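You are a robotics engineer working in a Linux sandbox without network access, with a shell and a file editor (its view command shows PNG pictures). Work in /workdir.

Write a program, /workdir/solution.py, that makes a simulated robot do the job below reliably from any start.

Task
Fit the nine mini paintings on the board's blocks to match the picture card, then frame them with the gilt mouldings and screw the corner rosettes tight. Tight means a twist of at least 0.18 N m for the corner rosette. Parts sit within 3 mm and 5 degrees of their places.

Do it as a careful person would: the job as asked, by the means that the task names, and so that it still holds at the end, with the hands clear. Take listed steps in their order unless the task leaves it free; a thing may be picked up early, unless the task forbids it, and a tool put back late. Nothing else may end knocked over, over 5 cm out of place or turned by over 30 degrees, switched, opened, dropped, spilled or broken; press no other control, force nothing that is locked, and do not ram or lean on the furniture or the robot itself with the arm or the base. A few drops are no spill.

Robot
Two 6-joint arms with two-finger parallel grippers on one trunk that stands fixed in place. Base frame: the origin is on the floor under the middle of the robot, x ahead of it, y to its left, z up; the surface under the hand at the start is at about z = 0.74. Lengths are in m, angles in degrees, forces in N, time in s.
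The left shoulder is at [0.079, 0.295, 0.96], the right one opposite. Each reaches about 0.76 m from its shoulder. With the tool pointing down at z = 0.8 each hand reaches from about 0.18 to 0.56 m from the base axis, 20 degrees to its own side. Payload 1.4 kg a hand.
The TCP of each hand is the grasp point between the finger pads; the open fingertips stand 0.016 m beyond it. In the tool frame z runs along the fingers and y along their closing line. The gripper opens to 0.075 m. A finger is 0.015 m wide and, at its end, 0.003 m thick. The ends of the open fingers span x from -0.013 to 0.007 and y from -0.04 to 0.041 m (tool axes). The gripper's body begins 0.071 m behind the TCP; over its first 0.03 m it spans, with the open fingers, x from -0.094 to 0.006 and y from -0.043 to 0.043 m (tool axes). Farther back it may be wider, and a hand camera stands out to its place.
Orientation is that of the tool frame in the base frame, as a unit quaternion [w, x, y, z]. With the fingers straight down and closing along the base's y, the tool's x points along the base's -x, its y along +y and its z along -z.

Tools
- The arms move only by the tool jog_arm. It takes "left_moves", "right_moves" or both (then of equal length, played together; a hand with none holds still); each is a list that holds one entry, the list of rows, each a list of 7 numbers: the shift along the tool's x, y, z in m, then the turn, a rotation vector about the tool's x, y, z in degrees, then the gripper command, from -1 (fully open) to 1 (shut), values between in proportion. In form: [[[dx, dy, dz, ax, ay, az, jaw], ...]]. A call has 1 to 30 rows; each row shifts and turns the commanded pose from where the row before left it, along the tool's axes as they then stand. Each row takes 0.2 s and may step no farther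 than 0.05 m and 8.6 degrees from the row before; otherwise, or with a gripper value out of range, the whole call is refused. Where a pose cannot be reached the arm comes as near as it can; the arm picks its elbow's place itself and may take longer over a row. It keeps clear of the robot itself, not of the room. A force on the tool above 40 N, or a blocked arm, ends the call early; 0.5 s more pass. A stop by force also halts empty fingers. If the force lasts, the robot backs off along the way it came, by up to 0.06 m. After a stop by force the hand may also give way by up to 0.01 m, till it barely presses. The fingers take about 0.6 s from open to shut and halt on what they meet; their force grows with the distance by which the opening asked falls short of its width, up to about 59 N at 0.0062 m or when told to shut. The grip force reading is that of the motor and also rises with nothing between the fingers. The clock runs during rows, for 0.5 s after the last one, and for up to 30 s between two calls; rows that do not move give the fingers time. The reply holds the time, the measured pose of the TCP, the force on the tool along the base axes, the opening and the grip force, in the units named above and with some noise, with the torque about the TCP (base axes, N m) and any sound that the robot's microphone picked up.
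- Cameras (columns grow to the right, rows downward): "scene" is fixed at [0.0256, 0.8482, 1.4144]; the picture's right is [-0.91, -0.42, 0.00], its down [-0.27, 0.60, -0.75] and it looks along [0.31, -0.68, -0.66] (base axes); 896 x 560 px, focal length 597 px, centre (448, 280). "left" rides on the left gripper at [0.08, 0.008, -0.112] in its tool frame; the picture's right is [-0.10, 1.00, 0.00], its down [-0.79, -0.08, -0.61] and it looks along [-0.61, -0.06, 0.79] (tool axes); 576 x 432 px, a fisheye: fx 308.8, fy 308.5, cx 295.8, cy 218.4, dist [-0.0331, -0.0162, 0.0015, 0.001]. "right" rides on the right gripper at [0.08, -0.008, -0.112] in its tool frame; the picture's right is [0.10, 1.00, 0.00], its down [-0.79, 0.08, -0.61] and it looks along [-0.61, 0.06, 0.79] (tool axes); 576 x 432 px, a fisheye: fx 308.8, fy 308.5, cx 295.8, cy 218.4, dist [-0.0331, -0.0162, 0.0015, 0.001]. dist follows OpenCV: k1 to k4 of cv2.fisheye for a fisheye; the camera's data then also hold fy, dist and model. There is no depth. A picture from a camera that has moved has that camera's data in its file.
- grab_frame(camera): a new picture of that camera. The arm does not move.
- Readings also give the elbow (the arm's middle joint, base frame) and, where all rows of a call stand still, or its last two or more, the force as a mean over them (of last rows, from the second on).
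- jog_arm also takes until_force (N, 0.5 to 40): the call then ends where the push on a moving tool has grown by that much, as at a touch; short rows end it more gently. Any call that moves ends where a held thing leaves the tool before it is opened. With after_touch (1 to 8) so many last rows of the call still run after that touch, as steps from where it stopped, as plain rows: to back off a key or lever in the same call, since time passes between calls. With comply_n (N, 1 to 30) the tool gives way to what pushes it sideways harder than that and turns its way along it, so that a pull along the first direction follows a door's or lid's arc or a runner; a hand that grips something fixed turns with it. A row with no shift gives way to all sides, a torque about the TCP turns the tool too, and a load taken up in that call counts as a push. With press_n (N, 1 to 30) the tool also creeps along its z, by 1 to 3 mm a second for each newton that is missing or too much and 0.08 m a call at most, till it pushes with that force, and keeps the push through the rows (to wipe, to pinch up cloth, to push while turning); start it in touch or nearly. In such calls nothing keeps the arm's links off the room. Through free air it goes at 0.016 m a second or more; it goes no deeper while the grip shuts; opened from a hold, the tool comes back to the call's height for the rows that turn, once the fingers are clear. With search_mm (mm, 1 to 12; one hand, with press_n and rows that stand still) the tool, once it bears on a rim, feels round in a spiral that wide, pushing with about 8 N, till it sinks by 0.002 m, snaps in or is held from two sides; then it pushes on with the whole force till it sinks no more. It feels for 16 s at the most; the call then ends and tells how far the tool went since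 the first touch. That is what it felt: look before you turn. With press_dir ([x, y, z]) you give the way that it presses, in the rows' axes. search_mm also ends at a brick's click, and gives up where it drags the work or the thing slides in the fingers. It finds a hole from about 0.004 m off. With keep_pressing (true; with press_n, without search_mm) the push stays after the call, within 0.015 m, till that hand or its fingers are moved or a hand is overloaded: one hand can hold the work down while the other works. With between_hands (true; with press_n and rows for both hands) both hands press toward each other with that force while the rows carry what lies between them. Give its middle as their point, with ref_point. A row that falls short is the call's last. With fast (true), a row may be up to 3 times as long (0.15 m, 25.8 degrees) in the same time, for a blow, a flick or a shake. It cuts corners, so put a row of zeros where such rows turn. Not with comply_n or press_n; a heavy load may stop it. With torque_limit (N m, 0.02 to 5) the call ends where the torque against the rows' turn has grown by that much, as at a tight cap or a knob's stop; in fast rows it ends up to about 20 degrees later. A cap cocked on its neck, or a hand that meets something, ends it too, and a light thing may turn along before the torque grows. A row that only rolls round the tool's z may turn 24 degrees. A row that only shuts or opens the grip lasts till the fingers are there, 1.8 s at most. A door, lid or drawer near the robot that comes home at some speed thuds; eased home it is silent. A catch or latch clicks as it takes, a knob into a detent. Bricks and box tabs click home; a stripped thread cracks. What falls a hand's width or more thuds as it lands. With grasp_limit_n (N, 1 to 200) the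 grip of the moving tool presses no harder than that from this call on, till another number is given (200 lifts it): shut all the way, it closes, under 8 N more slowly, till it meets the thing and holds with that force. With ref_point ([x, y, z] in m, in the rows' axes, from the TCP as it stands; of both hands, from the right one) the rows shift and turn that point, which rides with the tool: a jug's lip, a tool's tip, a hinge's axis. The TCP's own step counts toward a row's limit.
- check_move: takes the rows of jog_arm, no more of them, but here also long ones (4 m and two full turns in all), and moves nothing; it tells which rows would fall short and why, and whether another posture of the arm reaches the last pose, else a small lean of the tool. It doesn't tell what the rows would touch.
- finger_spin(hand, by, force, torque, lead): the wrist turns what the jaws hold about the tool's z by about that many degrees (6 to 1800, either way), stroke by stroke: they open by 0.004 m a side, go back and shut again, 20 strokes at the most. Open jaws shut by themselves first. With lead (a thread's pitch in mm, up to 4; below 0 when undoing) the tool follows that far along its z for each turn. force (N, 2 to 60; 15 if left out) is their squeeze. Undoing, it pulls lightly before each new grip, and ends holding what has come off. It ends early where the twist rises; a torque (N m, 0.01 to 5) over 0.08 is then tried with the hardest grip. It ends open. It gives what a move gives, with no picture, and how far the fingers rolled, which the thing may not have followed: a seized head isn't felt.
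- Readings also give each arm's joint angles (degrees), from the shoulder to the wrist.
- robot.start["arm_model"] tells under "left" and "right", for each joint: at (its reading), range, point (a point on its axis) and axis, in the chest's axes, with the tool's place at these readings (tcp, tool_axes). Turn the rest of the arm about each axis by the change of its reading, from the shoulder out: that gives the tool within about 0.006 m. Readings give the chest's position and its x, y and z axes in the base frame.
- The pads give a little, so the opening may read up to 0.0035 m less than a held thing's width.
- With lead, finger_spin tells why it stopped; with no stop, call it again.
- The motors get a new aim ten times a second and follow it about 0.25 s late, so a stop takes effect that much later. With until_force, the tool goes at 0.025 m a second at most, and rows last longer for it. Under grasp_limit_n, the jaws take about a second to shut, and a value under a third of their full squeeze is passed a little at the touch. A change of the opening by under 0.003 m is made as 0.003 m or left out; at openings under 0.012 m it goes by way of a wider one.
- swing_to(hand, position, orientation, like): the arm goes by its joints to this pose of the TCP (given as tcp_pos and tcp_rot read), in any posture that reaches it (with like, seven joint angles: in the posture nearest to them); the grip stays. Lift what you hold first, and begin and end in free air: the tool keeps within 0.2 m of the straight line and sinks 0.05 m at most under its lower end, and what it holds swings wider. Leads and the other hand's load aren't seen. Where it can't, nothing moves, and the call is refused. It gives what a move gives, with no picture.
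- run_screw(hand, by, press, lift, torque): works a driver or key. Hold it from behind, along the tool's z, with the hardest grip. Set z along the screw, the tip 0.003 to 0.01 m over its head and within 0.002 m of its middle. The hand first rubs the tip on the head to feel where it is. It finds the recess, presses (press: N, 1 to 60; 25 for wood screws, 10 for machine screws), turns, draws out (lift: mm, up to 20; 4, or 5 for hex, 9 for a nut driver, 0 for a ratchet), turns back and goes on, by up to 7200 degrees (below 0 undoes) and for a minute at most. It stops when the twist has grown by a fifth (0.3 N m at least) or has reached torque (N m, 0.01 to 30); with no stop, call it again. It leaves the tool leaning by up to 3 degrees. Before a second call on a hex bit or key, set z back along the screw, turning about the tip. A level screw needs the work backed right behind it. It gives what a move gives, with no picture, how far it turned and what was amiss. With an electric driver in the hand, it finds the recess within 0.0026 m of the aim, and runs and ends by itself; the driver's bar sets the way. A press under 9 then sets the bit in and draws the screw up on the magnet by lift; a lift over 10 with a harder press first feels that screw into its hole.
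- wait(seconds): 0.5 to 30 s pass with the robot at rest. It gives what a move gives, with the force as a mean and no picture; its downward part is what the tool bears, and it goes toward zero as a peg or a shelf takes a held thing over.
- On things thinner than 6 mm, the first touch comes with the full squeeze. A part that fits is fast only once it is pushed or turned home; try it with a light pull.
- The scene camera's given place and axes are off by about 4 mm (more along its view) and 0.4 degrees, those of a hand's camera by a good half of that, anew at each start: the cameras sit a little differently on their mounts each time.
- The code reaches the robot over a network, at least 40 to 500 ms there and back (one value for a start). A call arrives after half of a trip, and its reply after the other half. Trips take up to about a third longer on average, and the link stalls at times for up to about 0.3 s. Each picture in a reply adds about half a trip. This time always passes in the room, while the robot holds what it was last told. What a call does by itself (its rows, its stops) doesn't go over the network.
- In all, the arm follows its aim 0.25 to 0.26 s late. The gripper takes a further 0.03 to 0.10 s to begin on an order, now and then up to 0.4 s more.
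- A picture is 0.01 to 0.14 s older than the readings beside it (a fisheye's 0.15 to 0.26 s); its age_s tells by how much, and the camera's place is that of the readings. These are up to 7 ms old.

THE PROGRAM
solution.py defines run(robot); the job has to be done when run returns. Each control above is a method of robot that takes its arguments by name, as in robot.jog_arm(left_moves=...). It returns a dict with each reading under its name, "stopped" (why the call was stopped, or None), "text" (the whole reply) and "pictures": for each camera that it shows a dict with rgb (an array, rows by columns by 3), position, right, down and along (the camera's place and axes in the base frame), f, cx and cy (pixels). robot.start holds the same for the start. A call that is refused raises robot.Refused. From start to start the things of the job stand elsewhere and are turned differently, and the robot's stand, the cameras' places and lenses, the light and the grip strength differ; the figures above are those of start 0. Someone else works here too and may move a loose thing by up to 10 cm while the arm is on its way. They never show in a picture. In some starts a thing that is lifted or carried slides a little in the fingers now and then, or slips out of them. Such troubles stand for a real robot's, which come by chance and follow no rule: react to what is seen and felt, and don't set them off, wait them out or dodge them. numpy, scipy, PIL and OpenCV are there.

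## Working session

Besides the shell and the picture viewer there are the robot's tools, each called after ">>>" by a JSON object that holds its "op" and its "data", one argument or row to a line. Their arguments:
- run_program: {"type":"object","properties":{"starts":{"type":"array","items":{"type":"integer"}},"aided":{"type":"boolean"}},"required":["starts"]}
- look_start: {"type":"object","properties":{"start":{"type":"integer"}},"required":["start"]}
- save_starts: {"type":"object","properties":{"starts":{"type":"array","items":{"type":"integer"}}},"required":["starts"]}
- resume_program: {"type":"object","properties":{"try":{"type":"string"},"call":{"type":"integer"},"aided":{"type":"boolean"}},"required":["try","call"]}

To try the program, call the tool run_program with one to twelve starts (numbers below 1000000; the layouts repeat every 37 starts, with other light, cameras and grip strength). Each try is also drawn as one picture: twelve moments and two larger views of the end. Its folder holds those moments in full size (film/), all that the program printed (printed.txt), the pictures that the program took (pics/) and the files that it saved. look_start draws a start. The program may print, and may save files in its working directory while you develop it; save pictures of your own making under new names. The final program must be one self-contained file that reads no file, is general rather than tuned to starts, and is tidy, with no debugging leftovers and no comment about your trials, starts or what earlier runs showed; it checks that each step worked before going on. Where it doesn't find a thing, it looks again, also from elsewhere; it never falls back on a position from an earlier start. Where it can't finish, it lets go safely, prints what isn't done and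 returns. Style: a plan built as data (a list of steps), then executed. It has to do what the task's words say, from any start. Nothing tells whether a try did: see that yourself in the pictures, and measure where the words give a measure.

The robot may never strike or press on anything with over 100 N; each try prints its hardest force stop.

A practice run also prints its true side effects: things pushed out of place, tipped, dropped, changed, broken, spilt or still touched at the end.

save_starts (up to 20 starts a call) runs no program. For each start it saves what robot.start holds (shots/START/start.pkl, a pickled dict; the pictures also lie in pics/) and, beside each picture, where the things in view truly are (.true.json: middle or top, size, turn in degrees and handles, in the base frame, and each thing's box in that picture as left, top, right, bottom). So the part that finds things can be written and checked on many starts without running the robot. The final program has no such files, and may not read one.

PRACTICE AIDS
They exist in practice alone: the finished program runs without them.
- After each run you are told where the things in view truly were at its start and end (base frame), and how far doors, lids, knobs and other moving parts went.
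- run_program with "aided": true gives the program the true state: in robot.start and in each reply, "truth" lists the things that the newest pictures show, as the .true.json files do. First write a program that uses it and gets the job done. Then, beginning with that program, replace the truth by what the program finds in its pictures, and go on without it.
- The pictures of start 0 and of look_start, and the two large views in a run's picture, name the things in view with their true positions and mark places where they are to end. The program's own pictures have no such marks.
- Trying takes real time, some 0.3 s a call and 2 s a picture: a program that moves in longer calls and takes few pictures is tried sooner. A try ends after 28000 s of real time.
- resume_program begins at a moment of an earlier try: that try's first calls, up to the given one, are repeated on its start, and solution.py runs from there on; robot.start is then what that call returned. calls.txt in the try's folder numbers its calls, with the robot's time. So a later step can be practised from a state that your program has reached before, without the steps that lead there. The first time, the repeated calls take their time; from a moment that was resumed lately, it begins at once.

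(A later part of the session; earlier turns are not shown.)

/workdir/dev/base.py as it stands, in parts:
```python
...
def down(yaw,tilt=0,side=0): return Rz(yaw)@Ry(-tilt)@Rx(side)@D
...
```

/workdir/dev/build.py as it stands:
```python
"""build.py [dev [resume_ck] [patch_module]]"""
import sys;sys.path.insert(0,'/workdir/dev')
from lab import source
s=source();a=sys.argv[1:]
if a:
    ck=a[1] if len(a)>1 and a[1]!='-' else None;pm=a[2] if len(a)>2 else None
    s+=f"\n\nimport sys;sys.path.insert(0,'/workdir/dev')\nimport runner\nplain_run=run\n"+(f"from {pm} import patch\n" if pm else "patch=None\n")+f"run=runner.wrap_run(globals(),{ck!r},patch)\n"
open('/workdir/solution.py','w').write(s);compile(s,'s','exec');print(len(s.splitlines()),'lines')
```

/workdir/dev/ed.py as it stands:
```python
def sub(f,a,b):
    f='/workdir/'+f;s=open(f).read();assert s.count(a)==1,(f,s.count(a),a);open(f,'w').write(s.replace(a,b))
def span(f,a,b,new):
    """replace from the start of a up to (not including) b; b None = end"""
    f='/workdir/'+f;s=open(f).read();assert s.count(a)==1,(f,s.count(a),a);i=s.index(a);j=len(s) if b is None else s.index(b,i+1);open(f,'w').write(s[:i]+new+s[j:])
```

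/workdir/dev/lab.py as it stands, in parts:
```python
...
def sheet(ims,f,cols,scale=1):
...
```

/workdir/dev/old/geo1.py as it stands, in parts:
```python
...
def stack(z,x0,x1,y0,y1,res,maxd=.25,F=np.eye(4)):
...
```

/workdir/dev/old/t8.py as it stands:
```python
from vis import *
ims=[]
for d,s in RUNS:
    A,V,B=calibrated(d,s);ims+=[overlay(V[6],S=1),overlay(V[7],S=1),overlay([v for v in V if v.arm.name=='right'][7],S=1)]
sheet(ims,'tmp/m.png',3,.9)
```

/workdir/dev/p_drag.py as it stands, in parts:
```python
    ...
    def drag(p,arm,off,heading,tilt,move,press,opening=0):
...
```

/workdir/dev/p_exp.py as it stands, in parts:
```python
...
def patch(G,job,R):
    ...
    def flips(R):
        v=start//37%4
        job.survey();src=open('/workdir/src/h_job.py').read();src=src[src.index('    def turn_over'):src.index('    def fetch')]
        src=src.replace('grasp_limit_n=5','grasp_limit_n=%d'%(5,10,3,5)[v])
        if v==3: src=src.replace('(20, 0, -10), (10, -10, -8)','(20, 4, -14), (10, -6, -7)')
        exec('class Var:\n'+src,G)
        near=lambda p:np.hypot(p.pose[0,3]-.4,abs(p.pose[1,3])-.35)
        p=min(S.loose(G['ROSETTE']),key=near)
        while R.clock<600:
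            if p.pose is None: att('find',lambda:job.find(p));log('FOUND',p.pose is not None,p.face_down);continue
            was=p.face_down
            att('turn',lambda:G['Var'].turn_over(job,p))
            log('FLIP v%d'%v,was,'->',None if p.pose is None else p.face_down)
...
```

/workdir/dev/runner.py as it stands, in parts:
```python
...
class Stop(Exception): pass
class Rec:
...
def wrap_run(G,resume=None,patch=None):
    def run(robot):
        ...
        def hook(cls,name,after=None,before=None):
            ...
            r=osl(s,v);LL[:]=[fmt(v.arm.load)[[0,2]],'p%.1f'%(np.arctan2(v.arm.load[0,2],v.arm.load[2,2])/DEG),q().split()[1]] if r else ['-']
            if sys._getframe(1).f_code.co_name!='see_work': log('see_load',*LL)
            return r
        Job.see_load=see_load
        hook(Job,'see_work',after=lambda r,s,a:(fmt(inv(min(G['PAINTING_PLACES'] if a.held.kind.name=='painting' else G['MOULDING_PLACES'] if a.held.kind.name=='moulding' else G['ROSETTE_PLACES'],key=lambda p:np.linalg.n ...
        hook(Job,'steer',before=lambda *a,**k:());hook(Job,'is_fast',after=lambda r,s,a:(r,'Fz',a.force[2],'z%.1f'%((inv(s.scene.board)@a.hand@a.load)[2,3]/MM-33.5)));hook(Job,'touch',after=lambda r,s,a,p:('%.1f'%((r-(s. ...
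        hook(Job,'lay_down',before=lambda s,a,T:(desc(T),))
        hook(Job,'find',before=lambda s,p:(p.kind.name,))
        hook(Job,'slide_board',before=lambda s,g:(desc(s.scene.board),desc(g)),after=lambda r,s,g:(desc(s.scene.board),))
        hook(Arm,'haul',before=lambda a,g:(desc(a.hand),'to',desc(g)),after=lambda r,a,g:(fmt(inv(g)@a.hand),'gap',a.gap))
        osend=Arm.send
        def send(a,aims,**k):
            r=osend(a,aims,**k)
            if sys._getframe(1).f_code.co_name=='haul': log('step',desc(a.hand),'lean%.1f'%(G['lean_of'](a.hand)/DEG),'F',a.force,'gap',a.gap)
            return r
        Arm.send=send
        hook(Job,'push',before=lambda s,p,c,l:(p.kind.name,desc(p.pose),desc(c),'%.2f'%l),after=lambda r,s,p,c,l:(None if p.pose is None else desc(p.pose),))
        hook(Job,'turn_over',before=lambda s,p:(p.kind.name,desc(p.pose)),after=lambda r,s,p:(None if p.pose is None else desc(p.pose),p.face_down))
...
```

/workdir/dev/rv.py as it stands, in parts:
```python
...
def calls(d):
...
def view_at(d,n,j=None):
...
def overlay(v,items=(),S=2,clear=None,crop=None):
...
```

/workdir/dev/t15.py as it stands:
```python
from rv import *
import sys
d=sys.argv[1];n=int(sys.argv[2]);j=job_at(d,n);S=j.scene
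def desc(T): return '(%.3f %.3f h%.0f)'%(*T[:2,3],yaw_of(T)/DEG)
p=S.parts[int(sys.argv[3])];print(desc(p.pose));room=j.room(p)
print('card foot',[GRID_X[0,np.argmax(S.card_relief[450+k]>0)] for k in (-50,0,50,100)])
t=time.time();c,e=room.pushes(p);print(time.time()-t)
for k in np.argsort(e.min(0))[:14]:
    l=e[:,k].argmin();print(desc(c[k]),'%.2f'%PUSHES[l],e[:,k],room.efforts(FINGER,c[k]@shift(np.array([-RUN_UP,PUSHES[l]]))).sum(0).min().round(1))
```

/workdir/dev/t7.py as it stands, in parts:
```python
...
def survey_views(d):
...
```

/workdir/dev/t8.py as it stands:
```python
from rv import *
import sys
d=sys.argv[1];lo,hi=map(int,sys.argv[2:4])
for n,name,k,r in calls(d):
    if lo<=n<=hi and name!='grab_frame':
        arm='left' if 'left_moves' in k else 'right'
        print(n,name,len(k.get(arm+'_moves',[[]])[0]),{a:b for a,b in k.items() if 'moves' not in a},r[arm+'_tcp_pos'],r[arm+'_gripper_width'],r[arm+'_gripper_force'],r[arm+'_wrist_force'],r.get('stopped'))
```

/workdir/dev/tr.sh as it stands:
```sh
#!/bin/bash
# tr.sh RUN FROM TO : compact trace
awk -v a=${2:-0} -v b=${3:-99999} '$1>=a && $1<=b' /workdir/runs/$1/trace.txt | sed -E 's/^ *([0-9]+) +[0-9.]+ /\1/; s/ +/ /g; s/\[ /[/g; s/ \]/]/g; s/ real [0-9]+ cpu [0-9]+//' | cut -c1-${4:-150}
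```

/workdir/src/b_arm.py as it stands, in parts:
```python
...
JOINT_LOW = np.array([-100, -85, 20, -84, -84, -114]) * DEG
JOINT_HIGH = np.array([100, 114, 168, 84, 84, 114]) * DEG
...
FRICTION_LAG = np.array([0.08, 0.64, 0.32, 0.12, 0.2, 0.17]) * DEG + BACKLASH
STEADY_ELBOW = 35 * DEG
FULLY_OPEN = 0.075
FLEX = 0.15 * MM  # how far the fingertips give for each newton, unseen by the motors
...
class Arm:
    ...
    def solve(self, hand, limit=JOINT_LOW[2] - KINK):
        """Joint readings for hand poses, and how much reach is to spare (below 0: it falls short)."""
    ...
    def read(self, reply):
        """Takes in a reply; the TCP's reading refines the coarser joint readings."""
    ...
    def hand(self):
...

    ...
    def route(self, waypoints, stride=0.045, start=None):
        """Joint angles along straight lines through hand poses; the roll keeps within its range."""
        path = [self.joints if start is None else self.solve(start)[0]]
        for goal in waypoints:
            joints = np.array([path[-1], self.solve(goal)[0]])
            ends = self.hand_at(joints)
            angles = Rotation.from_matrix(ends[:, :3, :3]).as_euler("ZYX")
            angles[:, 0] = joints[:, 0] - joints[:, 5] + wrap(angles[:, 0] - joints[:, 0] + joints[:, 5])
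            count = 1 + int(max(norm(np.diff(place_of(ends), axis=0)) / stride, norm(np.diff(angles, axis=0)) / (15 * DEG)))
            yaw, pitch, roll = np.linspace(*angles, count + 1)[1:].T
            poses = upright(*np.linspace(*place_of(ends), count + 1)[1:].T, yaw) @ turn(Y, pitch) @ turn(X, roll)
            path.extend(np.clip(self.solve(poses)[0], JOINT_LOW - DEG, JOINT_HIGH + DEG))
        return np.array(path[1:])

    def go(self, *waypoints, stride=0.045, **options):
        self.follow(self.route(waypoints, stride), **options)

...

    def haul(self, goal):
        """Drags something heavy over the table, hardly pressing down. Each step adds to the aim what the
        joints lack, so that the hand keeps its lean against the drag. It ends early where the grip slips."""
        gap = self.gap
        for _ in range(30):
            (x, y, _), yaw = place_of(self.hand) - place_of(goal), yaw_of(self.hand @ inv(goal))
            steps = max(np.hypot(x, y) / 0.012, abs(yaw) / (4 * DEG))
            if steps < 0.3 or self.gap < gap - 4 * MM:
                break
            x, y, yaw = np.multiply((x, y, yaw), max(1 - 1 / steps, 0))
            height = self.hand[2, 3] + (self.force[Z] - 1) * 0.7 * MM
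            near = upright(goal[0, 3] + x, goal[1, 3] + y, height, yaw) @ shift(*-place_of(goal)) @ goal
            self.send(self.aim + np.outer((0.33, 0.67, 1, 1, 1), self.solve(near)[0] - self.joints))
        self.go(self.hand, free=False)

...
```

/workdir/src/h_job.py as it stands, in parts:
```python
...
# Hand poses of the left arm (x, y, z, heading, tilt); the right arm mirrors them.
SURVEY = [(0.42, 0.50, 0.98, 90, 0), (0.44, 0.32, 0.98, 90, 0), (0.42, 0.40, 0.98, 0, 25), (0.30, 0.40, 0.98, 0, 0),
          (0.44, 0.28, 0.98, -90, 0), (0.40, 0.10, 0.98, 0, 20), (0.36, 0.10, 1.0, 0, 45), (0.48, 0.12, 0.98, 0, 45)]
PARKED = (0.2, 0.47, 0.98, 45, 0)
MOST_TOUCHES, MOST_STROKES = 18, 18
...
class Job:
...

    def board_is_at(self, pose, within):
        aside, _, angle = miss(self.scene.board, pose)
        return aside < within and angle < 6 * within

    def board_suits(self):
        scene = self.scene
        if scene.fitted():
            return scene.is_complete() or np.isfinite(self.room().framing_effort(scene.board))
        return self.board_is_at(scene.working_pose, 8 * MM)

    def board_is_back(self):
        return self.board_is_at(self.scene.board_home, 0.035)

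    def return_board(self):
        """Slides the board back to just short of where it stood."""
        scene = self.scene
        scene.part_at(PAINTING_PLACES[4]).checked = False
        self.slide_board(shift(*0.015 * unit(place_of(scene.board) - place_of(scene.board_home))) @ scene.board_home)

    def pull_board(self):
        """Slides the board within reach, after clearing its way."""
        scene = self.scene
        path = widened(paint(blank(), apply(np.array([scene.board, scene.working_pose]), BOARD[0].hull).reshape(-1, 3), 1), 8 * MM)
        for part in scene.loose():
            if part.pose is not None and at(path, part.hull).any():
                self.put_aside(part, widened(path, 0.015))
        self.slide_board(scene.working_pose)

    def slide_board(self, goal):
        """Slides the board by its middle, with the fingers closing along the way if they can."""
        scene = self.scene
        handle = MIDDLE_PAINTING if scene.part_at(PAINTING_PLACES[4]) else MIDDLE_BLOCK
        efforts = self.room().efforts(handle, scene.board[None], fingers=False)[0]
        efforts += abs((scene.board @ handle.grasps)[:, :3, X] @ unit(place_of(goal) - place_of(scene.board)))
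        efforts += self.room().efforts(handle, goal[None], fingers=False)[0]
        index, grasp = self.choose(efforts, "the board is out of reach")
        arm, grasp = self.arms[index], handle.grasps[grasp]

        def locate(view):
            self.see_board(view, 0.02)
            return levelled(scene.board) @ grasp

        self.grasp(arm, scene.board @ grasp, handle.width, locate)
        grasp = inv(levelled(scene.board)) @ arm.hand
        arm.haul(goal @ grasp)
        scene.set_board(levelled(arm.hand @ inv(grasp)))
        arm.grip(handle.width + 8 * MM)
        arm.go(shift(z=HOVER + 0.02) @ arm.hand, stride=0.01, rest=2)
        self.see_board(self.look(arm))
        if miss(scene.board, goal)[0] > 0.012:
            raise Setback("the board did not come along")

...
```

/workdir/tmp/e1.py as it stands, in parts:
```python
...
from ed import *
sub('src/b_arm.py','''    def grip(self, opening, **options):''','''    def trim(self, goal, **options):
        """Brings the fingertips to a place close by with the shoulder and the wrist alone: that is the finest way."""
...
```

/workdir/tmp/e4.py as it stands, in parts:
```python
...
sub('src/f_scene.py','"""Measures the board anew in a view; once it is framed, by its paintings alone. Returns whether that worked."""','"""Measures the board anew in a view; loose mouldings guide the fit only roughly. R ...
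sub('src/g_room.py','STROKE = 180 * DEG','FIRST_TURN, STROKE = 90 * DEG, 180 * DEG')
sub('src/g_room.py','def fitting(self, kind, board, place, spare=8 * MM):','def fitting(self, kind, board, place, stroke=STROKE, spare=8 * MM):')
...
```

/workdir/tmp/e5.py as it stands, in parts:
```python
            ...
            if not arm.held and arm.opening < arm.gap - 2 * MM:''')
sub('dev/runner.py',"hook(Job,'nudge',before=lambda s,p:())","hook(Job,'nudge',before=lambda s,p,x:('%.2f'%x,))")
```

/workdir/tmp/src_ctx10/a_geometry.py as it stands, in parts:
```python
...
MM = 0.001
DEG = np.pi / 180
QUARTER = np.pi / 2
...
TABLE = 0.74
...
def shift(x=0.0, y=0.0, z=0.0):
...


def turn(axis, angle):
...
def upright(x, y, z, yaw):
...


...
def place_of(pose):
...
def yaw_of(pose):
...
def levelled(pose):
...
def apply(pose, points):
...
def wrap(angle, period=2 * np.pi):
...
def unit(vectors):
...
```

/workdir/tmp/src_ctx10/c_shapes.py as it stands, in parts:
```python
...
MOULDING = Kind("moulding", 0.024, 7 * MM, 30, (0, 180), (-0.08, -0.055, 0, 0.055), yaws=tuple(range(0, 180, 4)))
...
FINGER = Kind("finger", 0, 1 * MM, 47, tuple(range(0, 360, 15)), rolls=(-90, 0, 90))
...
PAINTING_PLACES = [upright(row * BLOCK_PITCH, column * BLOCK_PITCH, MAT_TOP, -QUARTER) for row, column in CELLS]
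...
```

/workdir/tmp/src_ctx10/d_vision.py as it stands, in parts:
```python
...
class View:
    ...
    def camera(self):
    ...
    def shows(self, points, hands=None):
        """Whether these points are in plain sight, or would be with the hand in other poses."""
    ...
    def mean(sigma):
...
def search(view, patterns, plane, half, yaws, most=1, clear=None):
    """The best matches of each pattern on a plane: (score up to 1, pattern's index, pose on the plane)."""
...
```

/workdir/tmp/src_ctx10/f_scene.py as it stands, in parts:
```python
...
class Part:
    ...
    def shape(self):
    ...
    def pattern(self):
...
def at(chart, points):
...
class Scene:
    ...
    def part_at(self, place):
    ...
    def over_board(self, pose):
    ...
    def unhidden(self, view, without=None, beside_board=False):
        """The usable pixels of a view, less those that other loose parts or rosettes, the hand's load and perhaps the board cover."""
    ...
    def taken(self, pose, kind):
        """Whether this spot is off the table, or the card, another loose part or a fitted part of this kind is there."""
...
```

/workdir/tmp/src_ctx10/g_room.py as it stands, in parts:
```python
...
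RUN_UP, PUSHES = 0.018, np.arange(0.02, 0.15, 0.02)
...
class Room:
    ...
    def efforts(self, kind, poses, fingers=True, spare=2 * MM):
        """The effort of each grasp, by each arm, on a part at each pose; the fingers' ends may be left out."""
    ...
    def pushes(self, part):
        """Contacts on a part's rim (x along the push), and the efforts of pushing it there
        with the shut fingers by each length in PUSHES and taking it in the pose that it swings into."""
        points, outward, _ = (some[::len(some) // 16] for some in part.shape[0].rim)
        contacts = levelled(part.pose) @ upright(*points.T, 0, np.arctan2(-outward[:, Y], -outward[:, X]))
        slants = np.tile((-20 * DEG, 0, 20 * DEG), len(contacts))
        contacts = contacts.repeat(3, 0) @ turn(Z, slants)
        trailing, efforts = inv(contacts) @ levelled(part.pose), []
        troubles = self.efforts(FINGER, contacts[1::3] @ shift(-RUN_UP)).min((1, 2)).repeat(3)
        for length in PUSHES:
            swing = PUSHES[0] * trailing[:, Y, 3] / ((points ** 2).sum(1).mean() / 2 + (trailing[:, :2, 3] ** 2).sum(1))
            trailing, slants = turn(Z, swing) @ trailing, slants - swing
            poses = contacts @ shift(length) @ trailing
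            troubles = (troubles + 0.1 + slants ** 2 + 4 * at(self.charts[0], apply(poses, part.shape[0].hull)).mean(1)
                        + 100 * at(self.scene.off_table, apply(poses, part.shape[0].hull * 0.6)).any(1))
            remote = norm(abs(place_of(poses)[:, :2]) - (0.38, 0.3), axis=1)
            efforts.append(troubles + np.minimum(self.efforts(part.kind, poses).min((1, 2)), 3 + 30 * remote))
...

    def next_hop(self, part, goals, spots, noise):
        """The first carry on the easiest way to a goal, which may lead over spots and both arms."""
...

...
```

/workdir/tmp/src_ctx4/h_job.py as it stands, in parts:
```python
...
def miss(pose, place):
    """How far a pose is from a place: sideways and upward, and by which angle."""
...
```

```bash
cd /workdir/dev; cat > t16.py <<'EOF'
from rv import *
import glob
for d in sys.argv[1:]:
  C=calls(d);T={int(l.split()[0]):float(l.split()[1]) for l in open(f'/workdir/runs/{d}/calls.txt')};last={};out=[]
  for i,(n,name,k,r) in enumerate(C):
    for s in('left','right'):
        if s+'_joint angles' not in r: continue
        q=np.array(r[s+'_joint angles'])
        if s+'_moves' in k and s in last and not r['stopped'] and n-1 in T and 'torque_limit' not in k:
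            rows=np.array(k[s+'_moves'][0]);ext=T[n]-T[n-1]-.5-.2*len(rows)
            if C[i-1][1]!='grab_frame' and norm(rows[:,:3],axis=1).max()>.02: out.append((s=='left',last[s][3],q[3],ext,len(rows)))
        last[s]=q
  o=np.array(out);base=np.median(o[:,3]);print(d,len(o),'base %.2f'%base,'late:',[('L' if x[0] else 'R',round(x[1]),round(x[2]),round(x[3]-base,1)) for x in o.tolist() if x[3]-base>.35][:12])
EOF
python t16.py 041_start2008 041_start18 041_start13 041_start19
```

```text
041_start2008 132 base 0.10 late: [('R', 53, 101, np.float64(0.6)), ('R', 64, 102, np.float64(0.4))]
041_start18 102 base 0.10 late: []
041_start13 101 base 0.30 late: []
041_start19 119 base 0.20 late: [('R', 65, 64, np.float64(0.5)), ('R', 62, 69, np.float64(0.6))]
```

```bash
cd /workdir/dev; python - <<'EOF'
from ed import *
sub('src/b_arm.py','''            path.extend(np.clip(self.solve(poses)[0], JOINT_LOW - DEG, JOINT_HIGH + DEG))
        return np.array(path[1:])
''','''            path.extend(np.clip(self.solve(poses)[0], JOINT_LOW - DEG, JOINT_HIGH + DEG))
        path = np.array(path)
        rows = np.r_[0, np.cumsum(1 + abs(np.diff(path[:, 2])) // ELBOW_STEP)]
        return np.stack([np.interp(np.arange(1, rows[-1] + 1), rows, angles) for angles in path.T], 1)
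''')
sub('src/b_arm.py','''STEADY_ELBOW = 35 * DEG
''','''STEADY_ELBOW, ELBOW_STEP = 35 * DEG, 7 * DEG  # a straighter elbow sways, and a faster one falls behind
''')
sub('src/b_arm.py','''"""Joint angles along straight lines through hand poses; the roll keeps within its range."""''','''"""Joint angles along straight lines through hand poses; the roll keeps within its range, the elbow within its speed."""''')
EOF
cat > p_one.py <<'EOF'
def patch(G,job,R):
    oatt=G['attempt'];cnt=[0]
    import runner
    def att(j,name,action):
        cnt[0]+=1
        if cnt[0]>N and name!='recover': raise runner.Stop()
        return oatt(j,name,action)
    G['attempt']=att
N=int(open('/workdir/dev/N').read())
EOF
echo 1 > N; ls ../runs/041_start2008/ck | sort -n | head -12 | tr '\n' ' '; grep "=====" ../runs/041_start2008/trace.txt | awk '$1>200 && $1<300'
```

```text
maps.npz 68.pkl 109.pkl 142.pkl 176.pkl 182.pkl 187.pkl 193.pkl 204.pkl 210.pkl 212.pkl 218.pkl  204  326.1  ===== recover real 427 cpu 58
 210  332.6  ===== fit painting 5 real 431 cpu 58
 212  337.9  ===== recover real 434 cpu 58
 218  343.8  ===== fit painting 6 real 438 cpu 58
 265  397.1  ===== fit painting 7 real 498 cpu 60
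 284  423.0  ===== recover real 522 cpu 61
 299  440.0  ===== fit painting 8 real 539 cpu 61
```

```bash
cd /workdir; python dev/build.py dev /workdir/runs/041_start2008/ck/265.pkl p_one; cat >> dev/p_one.py <<'EOF'
_p=patch
def patch(G,job,R):
    _p(G,job,R);mp=G['make_plan']
    def plan(j):
        P=mp(j)
        for s in P:
            if s.name in open('/workdir/dev/SKIP').read().split(';'): s.failures=1
        return P
    G['make_plan']=plan
EOF
echo -n "fit painting 3;fit painting 4;fit painting 5" > dev/SKIP
```

```text
2074 lines
```

>>> {"op": "resume_program", "data": {
  "try": "runs/041_start2008",
  "call": 265,
  "aided": true
}}

```text
start 2008: the program ran to its end; ended at 434 s after 26 calls; force stops 1, the hardest at 40 N; side effects: none; picture: runs/043_start2008/film.png
truly, at the start (base frame, m): mounting board middle [0.489, -0.045, 0.757], turned 79.0 degrees; mini painting middle [0.463, 0.315, 0.746], turned -55.0 degrees; mini painting middle [0.367, 0.262, 0.746], turned 35.0 degrees; mini painting middle [0.689, 0.038, 0.746], turned -174.0 degrees; mini painting middle [0.722, 0.284, 0.746], turned -42.0 degrees; mini painting middle [0.349, 0.46, 0.746], turned -175.0 degrees; mini painting middle [0.351, 0.161, 0.746], turned 85.0 degrees; mini painting middle [0.586, 0.441, 0.746], turned -145.0 degrees; mini painting middle [0.549, 0.216, 0.746], turned -165.0 degrees; mini painting middle [0.477, 0.47, 0.746], turned -160.0 degrees; gilt moulding middle [0.485, -0.365, 0.747], turned -179.0 degrees; gilt moulding middle [0.448, -0.242, 0.747], turned -180.0 degrees; gilt moulding middle [0.454, -0.285, 0.747], turned -179.0 degrees; gilt moulding middle [0.425, -0.554, 0.747], turned -10.0 degrees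; corner rosette middle [0.32, -0.479, 0.746], turned -111.0 degrees; corner rosette middle [0.315, -0.406, 0.746], turned 92.0 degrees
truly, at the end (base frame, m): mounting board middle [0.409, -0.001, 0.757], turned 90.0 degrees; mini painting middle [0.475, 0.065, 0.762], turned -91.0 degrees; mini painting middle [0.476, -0.001, 0.762], turned -90.0 degrees; mini painting middle [0.691, 0.039, 0.746], turned -175.0 degrees; mini painting middle [0.722, 0.284, 0.746], turned -42.0 degrees; mini painting middle [0.349, 0.46, 0.746], turned -175.0 degrees; mini painting middle [0.409, -0.067, 0.762], turned -90.0 degrees; mini painting middle [0.343, 0.066, 0.762], turned -90.0 degrees; mini painting middle [0.549, 0.216, 0.746], turned -165.0 degrees; mini painting middle [0.477, 0.47, 0.746], turned -160.0 degrees; gilt moulding middle [0.485, -0.365, 0.747], turned -179.0 degrees; gilt moulding middle [0.448, -0.242, 0.747], turned -180.0 degrees; gilt moulding middle [0.454, -0.285, 0.747], turned -179.0 degrees; gilt moulding middle [0.425, -0.554, 0.747], turned -10.0 degrees; corner rosette middle [0.32, -0.479, 0.746], turned -111.0 degrees; corner rosette middle [0.315, -0.406, 0.746], turned 92.0 degrees
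dev stop
```

```bash
cd /workdir; dev/tr.sh 043_start2008 265 999 150; dev/tr.sh 041_start18 66 300 420 | grep "survey\|SETB\|=====" | head -12;  dev/tr.sh 041_start19 0 9999 150 | grep "SETB\|push\|turn_over\|tip_over"
```

```text
265 ===== fit painting 7
265 take left painting 6 from (0.594 0.441 0.743 h-56 t20) to (0.345 0.063 0.760 h-0 t20) final e0.3
268 sight painting OK [-5.9 -0.6 1.7 -0.3 0.1 -0.] n125 s1.00
271 sight painting OK [-0.6 0. -0.2 -0.3 -0. -0.1] n125 s1.00
273 lower [0.2 -0.1 1.4 -0.1 -0.2 -0.1] True
275 grasp gap 0.049
278 see_load [-2. -2.5] p20.7 s1.00
280 see_work [1.8 0.5 38.8 -0.7 -0.5 -0.] B [408.2 -1.2 -0.5] n542 s0.93 F [0.5 0.6 1.] L [-2.2 -2.1] p20.6 s1.00
284 see_work [0.7 -0.4 11. 0.4 -0.1 0.3] B [408.7 -0.8 -0.5] n558 s0.96 F [0.9 -0.6 -0.2] L [-2.2 -2.] p20.5 s1.00
284 steer
286 see_work [-0.5 -0.9 1.1 0. 0.4 -0.2] B [408.2 -0.5 -0.5] n537 s0.96 F [-0.9 0.2 2.2] L [-2. -2.1] p20.4 s1.00
291 sits True [-0.4 -1.2 1.5 -0.2 -0.1 0.] n125 s1.00 B [408. -1.3 739.8 -0.7]
291 STOPPED
291 END pics 7
68 survey ['(0.480 0.359 0.740 h7 t0)', '(0.305 0.189 0.740 h-91 t0)', '(0.723 0.335 0.741 h-96 t0)', '(0.562 0.326 0.740 h-143 t-0)', '(0.369 0.368 0.740 h-93 t0)', '(0.437 0.283 0.741 h77 t0)', '(0.318 0.283 0.742 h78 t-0)', '(0.505 0.210 0.739 h-178 t0)', '(0.300 0.458 0.740 h-152 t0)', '(0.596 -0.381 0.736 h94 t-0)', '(0.412 -0.555 0.739 h0 t0)', '(0.405 -0.286 0.741 h-5 t-0)', '(0.508 -0.388 0.739 h-0 t0)', '(0.
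68 ===== find lost parts
111 SETBACK Setback('a moulding is not to be found')
111 ===== recover
117 ===== find lost parts
167 SETBACK Setback('a moulding is not to be found')
167 ===== recover
173 ===== find lost parts
228 SETBACK Setback('a moulding is not to be found')
228 ===== recover
234 ===== find lost parts
248 ===== bring the board within reach
575 push moulding (0.591 -0.211 0.737 h-89 t-0) (0.603 -0.215 0.737 h-179 t0) 0.04
577 SETBACK Setback('the moulding is not where it was')
583 push moulding (0.589 -0.231 0.736 h-89 t0) (0.603 -0.325 0.736 h161 t0) 0.06
585 SETBACK Setback('the moulding is not where it was')
591 push moulding (0.590 -0.208 0.741 h-89 t0) (0.603 -0.243 0.741 h-179 t0) 0.02
606 push (0.564 -0.212 0.739 h-98 t0)
625 SETBACK Setback('stopped in row 4 (right hand): the held thing left the tool; the commanded pose is now the measured one')
635 SETBACK Setback('the moulding is not where it was')
671 SETBACK Setback('right hand out of reach, approached as far as the arm can')
685 SETBACK Setback('the spot on the table is not free')
888 SETBACK Setback('stopped in row 7 (right hand): the held thing left the tool; the commanded pose is now the measured one')
896 turn_over rosette (0.425 -0.269 0.739 h0 t0)
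917 turn_over (0.442 -0.293 0.740 h0 t0) True
917 turn_over rosette (0.442 -0.293 0.740 h0 t0)
931 SETBACK Setback('stopped in row 11 (right hand): the held thing left the tool; the commanded pose is now the measured one')
939 turn_over rosette (0.474 -0.255 0.741 h0 t-0)
957 tip_over (0.441 -0.235 0.743 h-89 t0)
962 turn_over (0.444 -0.270 0.739 h-0 t0) False
1188 SETBACK Setback('stopped in row 3 (right hand): the force on the tool passed its limit at 40 N (the readings are from after the stop); the comman
1203 SETBACK Setback('the rosette is not where it was')
```

```bash
cd /workdir; grep " survey " runs/041_start18/trace.txt | cut -c320-700; cd dev; python t7.py 041_start18 2>&1 | sed 's/np.float64//g; s/array//g' | cut -c1-170; cd ..; dev/tr.sh 041_start19 1150 1215 150 | grep -v see_work
```

```text
36 h94 t-0)', '(0.412 -0.555 0.739 h0 t0)', '(0.405 -0.286 0.741 h-5 t-0)', '(0.508 -0.388 0.739 h-0 t0)', '(0.452 -0.201 0.738 h-180 t0)', '(0.272 -0.360 0.739 h-0 t0)', None, '(0.314 -0.412 0.739 h-0 t0)']
041_start18 [0.259, -0.049, 0.747] -95.0
   43 shown 0.98 [] [(162, (0.9), 28, (0.68)), (144, (0.78), 8, (0.18))]
   45 shown 0.31 [] [None, None]
1152 touch 0.3 kin [0.4 0.7 -0.1] Fz 2.4
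1155 touch 0.8 kin [1. -0.1 0.1] Fz 3.3
1160 touch 0.5 kin [0.5 0.5 0.3] Fz 0.5
1164 touch 0.2 kin [-0.5 1.7 -0.2] Fz 3.6
1169 touch 1.2 kin [0.5 0.7 0.9] Fz 1.8
1174 touch 2.1 kin [2.3 0. 1.4] Fz 2.3
1178 touch 1.8 kin [1.2 0.5 1.1] Fz 3.4
1182 touch 1.2 kin [-2. -0.2 0.9] Fz 4.4
1187 ! jog_arm [('stopped', 'stopped in row 3 (right hand): the force on the tool passed its limit at 40 N (the readings are from after the stop); the
1188 SETBACK Setback('stopped in row 3 (right hand): the force on the tool passed its limit at 40 N (the readings are from after the stop); the comman
1188 ===== recover
1194 ===== find lost parts
1194 find rosette
1201 ===== clear the board
1201 take left rosette 16 from (0.270 0.121 0.769 h0 t10) to (0.244 0.186 0.743 h-78 t10) final e1.6
1203 sight rosette FAIL [-4.4 10.7 -0. -0.2 0.2 -0.] n14 s0.22
1203 SETBACK Setback('the rosette is not where it was')
1203 ===== recover
1209 ===== find lost parts
1209 find rosette
1215 ===== clear the board
```

```bash
cd /workdir/dev; python t8.py 041_start19 1179 1194 | cut -c1-140; python - <<'EOF'
from t7 import *
j,vs=survey_views('041_start18');S=j.scene;T=upright(.259,-.049,TABLE,85*DEG);part=[p for p in S.parts if p.kind is MOULDING and p.pose is None][0]
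ims=[]
for v in vs:
    if v.shows(apply(T,part.shape[0].hull)).mean()<.3: continue
    middle = place_of(v.camera) - 0.5 * (v.camera[2, 3] - TABLE) * v.hand[:3, 2] / v.hand[2, 2]
    m=search(v,[part.pattern()],shift(*middle[:2],TABLE+.01),(.26,.26),np.multiply(MOULDING.yaws,DEG),6,S.unhidden(v))
    m2=search(v,[part.pattern()],shift(.259,-.049,TABLE+.01),(.03,.03),np.multiply(MOULDING.yaws,DEG),1,S.unhidden(v))
    print(v.n,middle[:2],[round(x[0],2) for x in m],m2[0][0],S.taken(T,MOULDING),S.over_board(T));ims.append(overlay(v,[(part.shape,T)],.9))
j,v=view_at('041_start19',1183);ims.append(overlay(v,[],.9))
sheet(ims,'/workdir/tmp/a.png',2)
EOF
```

```text
1179 jog_arm 4 {} [0.2767, 0.133, 0.8087] 0.0297 52.1 [-0.3, 0.9, -0.3] None
1181 jog_arm 2 {} [0.2763, 0.1326, 0.8086] 0.0297 51.9 [0.5, 1.3, -0.1] None
1182 jog_arm 5 {} [0.2745, 0.1314, 0.8044] 0.0297 52.1 [0.8, 0.0, 4.4] None
1183 jog_arm 4 {} [0.2771, 0.1312, 0.8087] 0.0297 51.8 [0.8, 0.9, -0.6] None
1185 jog_arm 2 {} [0.2791, 0.1331, 0.8108] 0.0297 51.6 [-0.2, -1.3, 0.6] None
1186 jog_arm 2 {} [0.28, 0.1332, 0.8096] 0.0297 51.8 [-0.4, -1.2, -0.9] None
1187 jog_arm 6 {} [0.2797, 0.1341, 0.8132] 0.0 35.5 [-0.9, -0.8, 2.0] stopped in row 3 (right hand): the force on the tool passed its limit 
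1188 wait 0 {'seconds': 0.5} [0.2797, 0.1341, 0.8131] 0.0 35.1 [0.6, 0.0, -0.2] None
1189 wait 0 {'seconds': 0.5} [0.2797, 0.134, 0.813] 0.0 35.3 [0.0, -0.6, 1.1] None
1190 jog_arm 2 {} [0.2041, 0.4699, 0.9974] 0.0748 0.1 [-0.1, -0.2, 0.0] None
1191 swing_to 0 {'hand': 'left', 'position': [0.20484959599477318, 0.46899158477666303, 0.9985549237922153], 'orientation': [-0.013317214958
1192 wait 0 {'seconds': 0.5} [0.2797, 0.134, 0.8128] 0.0 34.9 [-0.2, -0.2, 0.8] None
1193 jog_arm 3 {} [0.28, 0.1315, 0.8191] 0.0 34.8 [-0.3, 0.5, -0.8] None
1194 swing_to 0 {'hand': 'right', 'position': [0.28217833597050657, 0.13049599577582305, 0.816715466871721], 'orientation': [0.0937464926853
10 [0.2 0.4] [0.36, 0.34, 0.33, 0.23, 0.2, 0.13] 0.4530251622200012 False False
43 [ 0.2 -0.4] [0.55, 0.43, 0.41, 0.33, 0.23, 0.21] 0.8545355200767517 False False
45 [ 0.4 -0.4] [0.37, 0.37, 0.27, 0.25, 0.24, 0.21] 0.24692417681217194 False FalseTraceback (most recent call last):
  File "<stdin>", line 10, in <module>
  File "/workdir/dev/rv.py", line 20, in view_at
    j=j or job_at(d,n);r=pickle.load(open(f'/workdir/runs/{d}/views/{n}.pkl','rb'));a=j.arms[r['arm']=='right']
                                     ~~~~^^^^^^^^^^^^^^^^^^^^^^^^^^^^^^^^^^^^^^^^^
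FileNotFoundError: [Errno 2] No such file or directory: '/workdir/runs/041_start19/views/1183.pkl'
```

```bash
cd /workdir; dev/tr.sh 041_start2008 1748 1802 130 | grep -v "look_at" | awk '!/step/ || NR%3==0'; n=$(grep "===== slide the board" runs/041_start18/trace.txt | head -1 | awk '{print $1}'); dev/tr.sh 041_start18 $n $((n+75)) 130 | grep -v "look_at" | awk '!/step/ || NR%4==0' | head -40; cd dev; python - <<'EOF'
from rv import *
for d,lo,hi in(('041_start2008',1748,1800),('041_start18',1560,1700)):
  last=None
  for n,name,k,r in calls(d):
    if lo<=n<=hi and name=='grab_frame':
        b=[t for t in r['truth'] if 'board' in t['name']]
        if not b: continue
        t=min([t for t in r['truth'] if 'paint' in t['name']],key=lambda t:norm(np.subtract(t['centre'],b[0]['centre'])))
        o=(np.round(np.subtract(t['centre'],b[0]['centre'])/MM).tolist(),(t['yaw']-b[0]['yaw']+45)%90-45)
        if o!=last: print(d,n,o)
        last=o
EOF
```

```text
1748 sits True [-0.7 0.9 -7.1 -0. -0. -0.] n32 s1.00 B [410.2 -0.4 739.4 -1.1]
1748 ===== slide the board back
1748 slide_board (0.410 -0.000 0.739 h-1 t-0) (0.477 -0.039 0.740 h-12 t0)
1755 lower [0.4 0.1 0.1 0. -0.1 -0.1] True
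1756 grasp gap 0.049
1756 haul (0.411 -0.002 0.760 h89 t10) to (0.476 -0.039 0.759 h78 t10)
1759 step (0.412 -0.004 0.760 h87 t10) lean10.4 F [-3.7 3.7 3.6] gap 0.049
1762 step (0.431 -0.018 0.760 h83 t10) lean10.1 F [-6.9 2.5 0.8] gap 0.049
1765 step (0.464 -0.040 0.761 h79 t8) lean8.5 F [-7. -0.9 1.3] gap 0.049
1768 step (0.487 -0.042 0.761 h77 t11) lean10.8 F [-3.7 0.5 0.6] gap 0.049
1771 step (0.484 -0.039 0.763 h78 t10) lean10.4 F [-1.6 -1.2 0.4] gap 0.049
1774 step (0.482 -0.038 0.762 h79 t11) lean10.7 F [2.4 1.4 -0.4] gap 0.049
1777 step (0.472 -0.039 0.766 h78 t10) lean9.8 F [0.9 0.3 3.] gap 0.049
1780 step (0.473 -0.036 0.766 h78 t10) lean10.3 F [0.6 -0.3 0.4] gap 0.049
1782 haul [2.3 2.5 6.4 0.2 0. 0.1] gap 0.049
1786 slide_board (0.485 -0.039 0.740 h-11 t-0)
1786 ===== check painting 5
1788 sits False [-3.1 -1. 2.2 0.8 -0.1 4.4] n62 s0.50 B [484.8 -38.1 740.9 -10.9]
1790 sits False [-2.8 -1.3 3. 0.9 -0.3 5.1] n56 s0.45 B [483.9 -37.6 740.7 -10.8]
1792 sits False [-2.4 -2.3 3.1 1.1 -0.4 4.5] n65 s0.43 B [483.3 -37.9 740.8 -10.8]
1794 sits False [-1.1 -9.1 4.1 4.3 0.7 1.2] n104 s0.69 B [484.3 -37.5 740.1 -10.9]
1797 sits False [-1. -6. 3.8 -0.8 0.5 -0.1] n87 s0.70 B [483.8 -38.3 739.4 -10.8]
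1800 sits False [-1.6 -2.1 1.1 0.3 -1.1 1.7] n50 s0.40 B [490.8 -41.7 741.6 -10.7]
1800 SETBACK Setback('the painting does not sit in its place')
1800 ===== recover
1641 sits True [0.2 -0. -5.2 -0. 0. -0.] n32 s1.00 B [399.7 3.3 741.3 -2.]
1641 ===== slide the board back
1641 slide_board (0.400 0.003 0.741 h-2 t-0) (0.450 -0.003 0.740 h-11 t0)
1649 lower [1.3 -1.7 0.8 -0.2 0. -0.1] True
1653 grasp gap 0.0491
1653 haul (0.398 0.003 0.758 h88 t10) to (0.450 -0.003 0.758 h79 t10)
1655 step (0.411 0.004 0.765 h85 t10) lean9.9 F [-2.7 -0.5 0.5] gap 0.0491
1659 step (0.414 0.004 0.765 h81 t10) lean10.0 F [-7. 2.3 5.5] gap 0.0491
1663 step (0.451 -0.007 0.767 h79 t9) lean9.0 F [-6.7 -1.4 1.8] gap 0.0491
1665 haul [-1.3 -0.3 8.6 0.2 0.8 -0.2] gap 0.0491
1669 SETBACK Setback('the board did not come along')
1669 ===== recover
1675 ===== check painting 5
1678 sits False [-3.3 -2.2 1.4 -0.1 -0.1 -6.9] n53 s0.42 B [435.7 -5.8 740.8 -4.6]
1680 sits False [-3. -4.6 1.2 0.2 -0.9 -5.3] n59 s0.39 B [436.3 -5.5 741.2 -4.4]
1682 sits False [-1.3 -3. -0.7 0.3 0. 0.9] n27 s0.22 B [435.6 -7. 741.5 -4.7]
1684 sits False [-2.4 -2.6 -0.6 0.4 -0.2 0.3] n17 s0.14 B [435.9 -7. 741.4 -4.7]
1687 sits False [-2.2 -1.9 1. 0.2 0.8 -4.6] n46 s0.31 B [436.3 -5.3 740.7 -4.6]
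1689 sits False [-0.2 -3.4 2.8 0.7 -1.5 -1.7] n47 s0.31 B [435.9 -5.5 741.7 -4.5]
1689 SETBACK Setback('the painting does not sit in its place')
1689 ===== recover
1695 ===== find lost parts
1695 find painting
1697 ===== clear the board
1697 take right painting 4 from (0.447 -0.006 0.765 h-11 t10) to (0.387 -0.180 0.743 h61 t10) final e0.2
1699 sight painting OK [1.4 -0.3 -0.2 -0.2 -0.3 -0.3] n125 s1.00
1702 sight painting OK [-1.9 -1.7 0.3 -0.1 0. 0.2] n125 s1.00
1706 lower [-2. -0.4 1.9 -0.1 0.1 0.3] True
1710 grasp gap 0.0488
1713 see_load [-0.9 -6.2] p10.2 s0.97
1713 lay_down (0.387 -0.180 0.740 h-29 t0)
1715 see_load [-0.9 -6.1] p10.1 s1.00
041_start2008 1748 ([1.0, 0.0, 5.0], 0.0)
041_start2008 1786 ([-10.0, 2.0, 9.0], 0.0)
041_start18 1566 ([0.0, 0.0, 5.0], -1.0)
041_start18 1587 ([0.0, -1.0, 5.0], -1.0)
041_start18 1599 ([0.0, 0.0, 5.0], -1.0)
041_start18 1669 ([11.0, 0.0, 9.0], -7.0)
```

```bash
cd /workdir/dev; python - <<'EOF'
from ed import *
sub('src/b_arm.py','''    def haul(self, goal):
        """Drags something heavy over the table, hardly pressing down. Each step adds to the aim what the
        joints lack, so that the hand keeps its lean against the drag. It ends early where the grip slips."""
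        gap = self.gap
        for _ in range(30):
            (x, y, _), yaw = place_of(self.hand) - place_of(goal), yaw_of(self.hand @ inv(goal))
            steps = max(np.hypot(x, y) / 0.012, abs(yaw) / (4 * DEG))
            if steps < 0.3 or self.gap < gap - 4 * MM:
                break
            x, y, yaw = np.multiply((x, y, yaw), max(1 - 1 / steps, 0))
            height = self.hand[2, 3] + (self.force[Z] - 1) * 0.7 * MM
''','''    def haul(self, goal, within):
        """Drags something heavy over the table, hardly pressing down and never lifting. Each step adds to the aim what
        the joints lack, so that the hand keeps its lean against the drag. It ends early where the grip slips."""
        gap, highest = self.gap, self.hand[2, 3] + 1 * MM
        for _ in range(40):
            (x, y, _), yaw = place_of(self.hand) - place_of(goal), yaw_of(self.hand @ inv(goal))
            to_go = max(np.hypot(x, y), abs(yaw) / 6)
            if to_go < within or self.gap < gap - 4 * MM:
                break
            x, y, yaw = np.multiply((x, y, yaw), max(1 - 9 * MM / to_go, 0))
            height = min(self.hand[2, 3] + (self.force[Z] - 1) * 0.7 * MM, highest)
''')
sub('src/h_job.py','''    def board_is_at(self, pose, within):
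        aside, _, angle = miss(self.scene.board, pose)
        return aside < within and angle < 6 * within
''','''    def board_is_at(self, pose, within, within_angle):
        aside, _, angle = miss(self.scene.board, pose)
        return aside < within and angle < within_angle
''')
sub('src/h_job.py','self.board_is_at(scene.working_pose, 8 * MM)','self.board_is_at(scene.working_pose, 8 * MM, 3 * DEG)')
sub('src/h_job.py','self.board_is_at(self.scene.board_home, 0.035)','self.board_is_at(self.scene.board_home, 0.04, 24 * DEG)')
sub('src/h_job.py','''        """Slides the board back to just short of where it stood."""
        scene = self.scene
        scene.part_at(PAINTING_PLACES[4]).checked = False
        self.slide_board(shift(*0.015 * unit(place_of(scene.board) - place_of(scene.board_home))) @ scene.board_home)
''','''        """Slides the board back to near where it stood."""
        scene, off = self.scene, inv(self.scene.board_home) @ self.scene.board
        scene.part_at(PAINTING_PLACES[4]).checked = False
        self.slide_board(scene.board_home @ upright(*0.02 * unit(place_of(off)[:2]), 0, np.clip(yaw_of(off), -15 * DEG, 15 * DEG)), 0.01)
''')
sub('src/h_job.py','self.slide_board(scene.working_pose)','self.slide_board(scene.working_pose, 4 * MM)')
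sub('src/h_job.py','def slide_board(self, goal):','def slide_board(self, goal, within):')
sub('src/h_job.py','arm.haul(goal @ grasp)','arm.haul(goal @ grasp, within)')
sub('src/h_job.py','if miss(scene.board, goal)[0] > 0.012:','if miss(scene.board, goal)[0] > within + 8 * MM:')
sub('src/h_job.py','''(0.30, 0.40, 0.98, 0, 0),
          (0.44, 0.28, 0.98, -90, 0), (0.40, 0.10, 0.98, 0, 20), (0.36, 0.10, 1.0, 0, 45), (0.48, 0.12, 0.98, 0, 45)]''','''(0.30, 0.40, 0.98, 0, 0),
          (0.44, 0.28, 0.98, -90, 0), (0.32, 0.12, 0.98, 0, 0), (0.40, 0.10, 0.98, 0, 20), (0.36, 0.10, 1.0, 0, 45),
          (0.48, 0.12, 0.98, 0, 45)]''')
span('src/g_room.py','''        trailing, efforts = inv(contacts) @ levelled(part.pose), []''','''    def next_hop''','''        trailing, hull, troubles, efforts = inv(contacts) @ levelled(part.pose), part.shape[0].hull, 0, []
        starts, on_card = self.efforts(FINGER, contacts @ shift(-RUN_UP)), at(self.scene.card_relief, part.hull).max()
        for length in PUSHES:
            swing = PUSHES[0] * trailing[:, Y, 3] / ((points ** 2).sum(1).mean() / 2 + (trailing[:, :2, 3] ** 2).sum(1))
            trailing, slants = turn(Z, swing) @ trailing, slants - swing
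            poses = contacts @ shift(length) @ trailing
            astray = (at(self.scene.off_table, apply(poses, hull * 0.6)).any(1)
                      | (at(self.scene.card_relief, apply(poses, hull)).max(1) > on_card + 4 * MM))
            troubles += 0.1 + slants ** 2 + 2 * (at(self.charts[0], apply(poses, hull)) > 0).mean(1) + np.where(astray, np.inf, 0)
            pushing = np.maximum(starts, self.efforts(FINGER, contacts @ shift(length))).min((1, 2))
            remote = norm(abs(place_of(poses)[:, :2]) - (0.38, 0.3), axis=1)
            efforts.append(troubles + pushing + np.minimum(self.efforts(part.kind, poses).min((1, 2)), 3 + 30 * remote))
        return contacts, np.array(efforts)

''')
sub('dev/runner.py',"hook(Job,'slide_board',before=lambda s,g:(desc(s.scene.board),desc(g)),after=lambda r,s,g:","hook(Job,'slide_board',before=lambda s,g,w:(desc(s.scene.board),desc(g)),after=lambda r,s,g,w:")
sub('dev/runner.py',"before=lambda a,g:(desc(a.hand),'to',desc(g)),after=lambda r,a,g:","before=lambda a,g,w:(desc(a.hand),'to',desc(g)),after=lambda r,a,g,w:")
EOF
sed -n '/def pushes/,/def next_hop/p' ../src/g_room.py | head -30;python t15.py 041_start17 495 15 | head -9; python t15.py 041_start2008 347 2 | head -8
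```

```text
    def pushes(self, part):
        """Contacts on a part's rim (x along the push), and the efforts of pushing it there
        with the shut fingers by each length in PUSHES and taking it in the pose that it swings into."""
        points, outward, _ = (some[::len(some) // 16] for some in part.shape[0].rim)
        contacts = levelled(part.pose) @ upright(*points.T, 0, np.arctan2(-outward[:, Y], -outward[:, X]))
        slants = np.tile((-20 * DEG, 0, 20 * DEG), len(contacts))
        contacts = contacts.repeat(3, 0) @ turn(Z, slants)
        trailing, hull, troubles, efforts = inv(contacts) @ levelled(part.pose), part.shape[0].hull, 0, []
        starts, on_card = self.efforts(FINGER, contacts @ shift(-RUN_UP)), at(self.scene.card_relief, part.hull).max()
        for length in PUSHES:
            swing = PUSHES[0] * trailing[:, Y, 3] / ((points ** 2).sum(1).mean() / 2 + (trailing[:, :2, 3] ** 2).sum(1))
            trailing, slants = turn(Z, swing) @ trailing, slants - swing
            poses = contacts @ shift(length) @ trailing
            astray = (at(self.scene.off_table, apply(poses, hull * 0.6)).any(1)
                      | (at(self.scene.card_relief, apply(poses, hull)).max(1) > on_card + 4 * MM))
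            troubles += 0.1 + slants ** 2 + 2 * (at(self.charts[0], apply(poses, hull)) > 0).mean(1) + np.where(astray, np.inf, 0)
            pushing = np.maximum(starts, self.efforts(FINGER, contacts @ shift(length))).min((1, 2))
            remote = norm(abs(place_of(poses)[:, :2]) - (0.38, 0.3), axis=1)
            efforts.append(troubles + pushing + np.minimum(self.efforts(part.kind, poses).min((1, 2)), 3 + 30 * remote))
        return contacts, np.array(efforts)

    def next_hop(self, part, goals, spots, noise):
(0.635 0.045 h-91)
card foot [np.float64(0.662), np.float64(0.664), np.float64(0.666), np.float64(0.668)]
1.231677770614624
(0.635 0.158 h-66) 0.04 [14.5  4.4  inf  inf  inf  inf  inf] 0.3
(0.636 -0.074 h64) 0.04 [13.8  5.4  inf  inf  inf  inf  inf] 1.7
(0.647 0.070 h179) 0.04 [6.9 6.2 6.3 7.1 9.3 inf inf] 5.8
(0.647 0.070 h-161) 0.06 [ 8.2  6.3  6.2  6.6  7.8  inf 10.5] 5.8
(0.646 0.010 h179) 0.04 [ 7.6  6.6  8.5 11.   inf  inf  inf] 7.7
(0.636 -0.074 h24) 0.02 [6.6 inf inf inf inf inf inf] 1.8
(0.701 0.029 h-175)
card foot [np.float64(0.758), np.float64(0.76), np.float64(0.762), np.float64(0.0)]
0.7391505241394043
(0.703 0.004 h95) 0.06 [2.9 1.5 1.4 1.5 1.4 1.5 1.6] 1.1
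(0.724 0.053 h-155) 0.06 [16.2  4.   1.5  2.1 17.8  7.6 11.1] 1.1
(0.691 0.003 h95) 0.04 [ 1.7  1.6  3.  18.5  7.3 11.9 17.7] 0.9
(0.680 0.002 h95) 0.02 [ 1.6  2.1 17.7  7.   8.8 12.9 17.9] 0.7
(0.703 0.004 h115) 0.02 [ 1.7  2.1  3.4  6.5  9.7 15.4 23. ] 1.1
```

```bash
cd /workdir; echo 3 > dev/N; echo -n "" > dev/SKIP; python dev/build.py dev /workdir/runs/041_start17/ck/495.pkl p_one; cd dev; python - <<'EOF'
from rv import *
d='041_start13';last=None
for n,name,k,r in calls(d):
    if n>380 and name=='grab_frame':
        b=[t for t in r['truth'] if 'board' in t['name']]
        if not b: continue
        B=upright(*b[0]['centre'][:2],0,wrap(b[0]['yaw']*DEG,QUARTER));P=place_of(B@PAINTING_PLACES[2])[:2]
        ts=[t for t in r['truth'] if 'paint' in t['name'] and norm(t['centre'][:2]-P)<.03]
        if not ts: continue
        t=ts[0];o=(np.round((t['centre'][:2]-P)/(3*MM)).tolist(),round(t['centre'][2],3))
        if o!=last: print(d,n,o)
        last=o
EOF
grep "=====\|SETB" ../runs/041_start13/trace.txt | awk '$1>1200 {printf "%s %s %s %s; ",$1,$4,$5,$6}' | cut -c1-900
```

```text
2077 lines
041_start13 382 ([0.0, 0.0], 0.762)
041_start13 1620 ([0.0, 0.0], 0.803)
041_start13 1639 ([1.0, 0.0], 0.802)
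041_start13 1644 ([1.0, 0.0], 0.773)
041_start13 1649 ([0.0, 0.0], 0.773)
041_start13 1651 ([0.0, 0.0], 0.762)
1268 check moulding 1; 1270 check moulding 2; 1272 check moulding 3; 1275 check moulding 4; 1278 tighten rosette 3; 1399 check moulding 1; 1401 check moulding 2; 1403 check moulding 3; 1406 check moulding 4; 1409 tighten rosette 4; 1552 check moulding 1; 1555 check moulding 2; 1557 check moulding 3; 1560 check moulding 4; 1563 check painting 1; 1565 check painting 2; 1568 check painting 3; 1586 Setback('the painting does; 1586 recover real 3532; 1592 find lost parts; 1595 clear the board; 1628 fit painting 3; 1656 check painting 4; 1661 check painting 5; 1666 check painting 6; 1668 check painting 7; 1676 check painting 8; 1678 check painting 9; 1680 check rosette 1; 1683 check rosette 2; 1685 check rosette 3; 1688 check rosette 4; 1690 check painting 3; 1692 clear the hands; 1692 clear the hands; 
```

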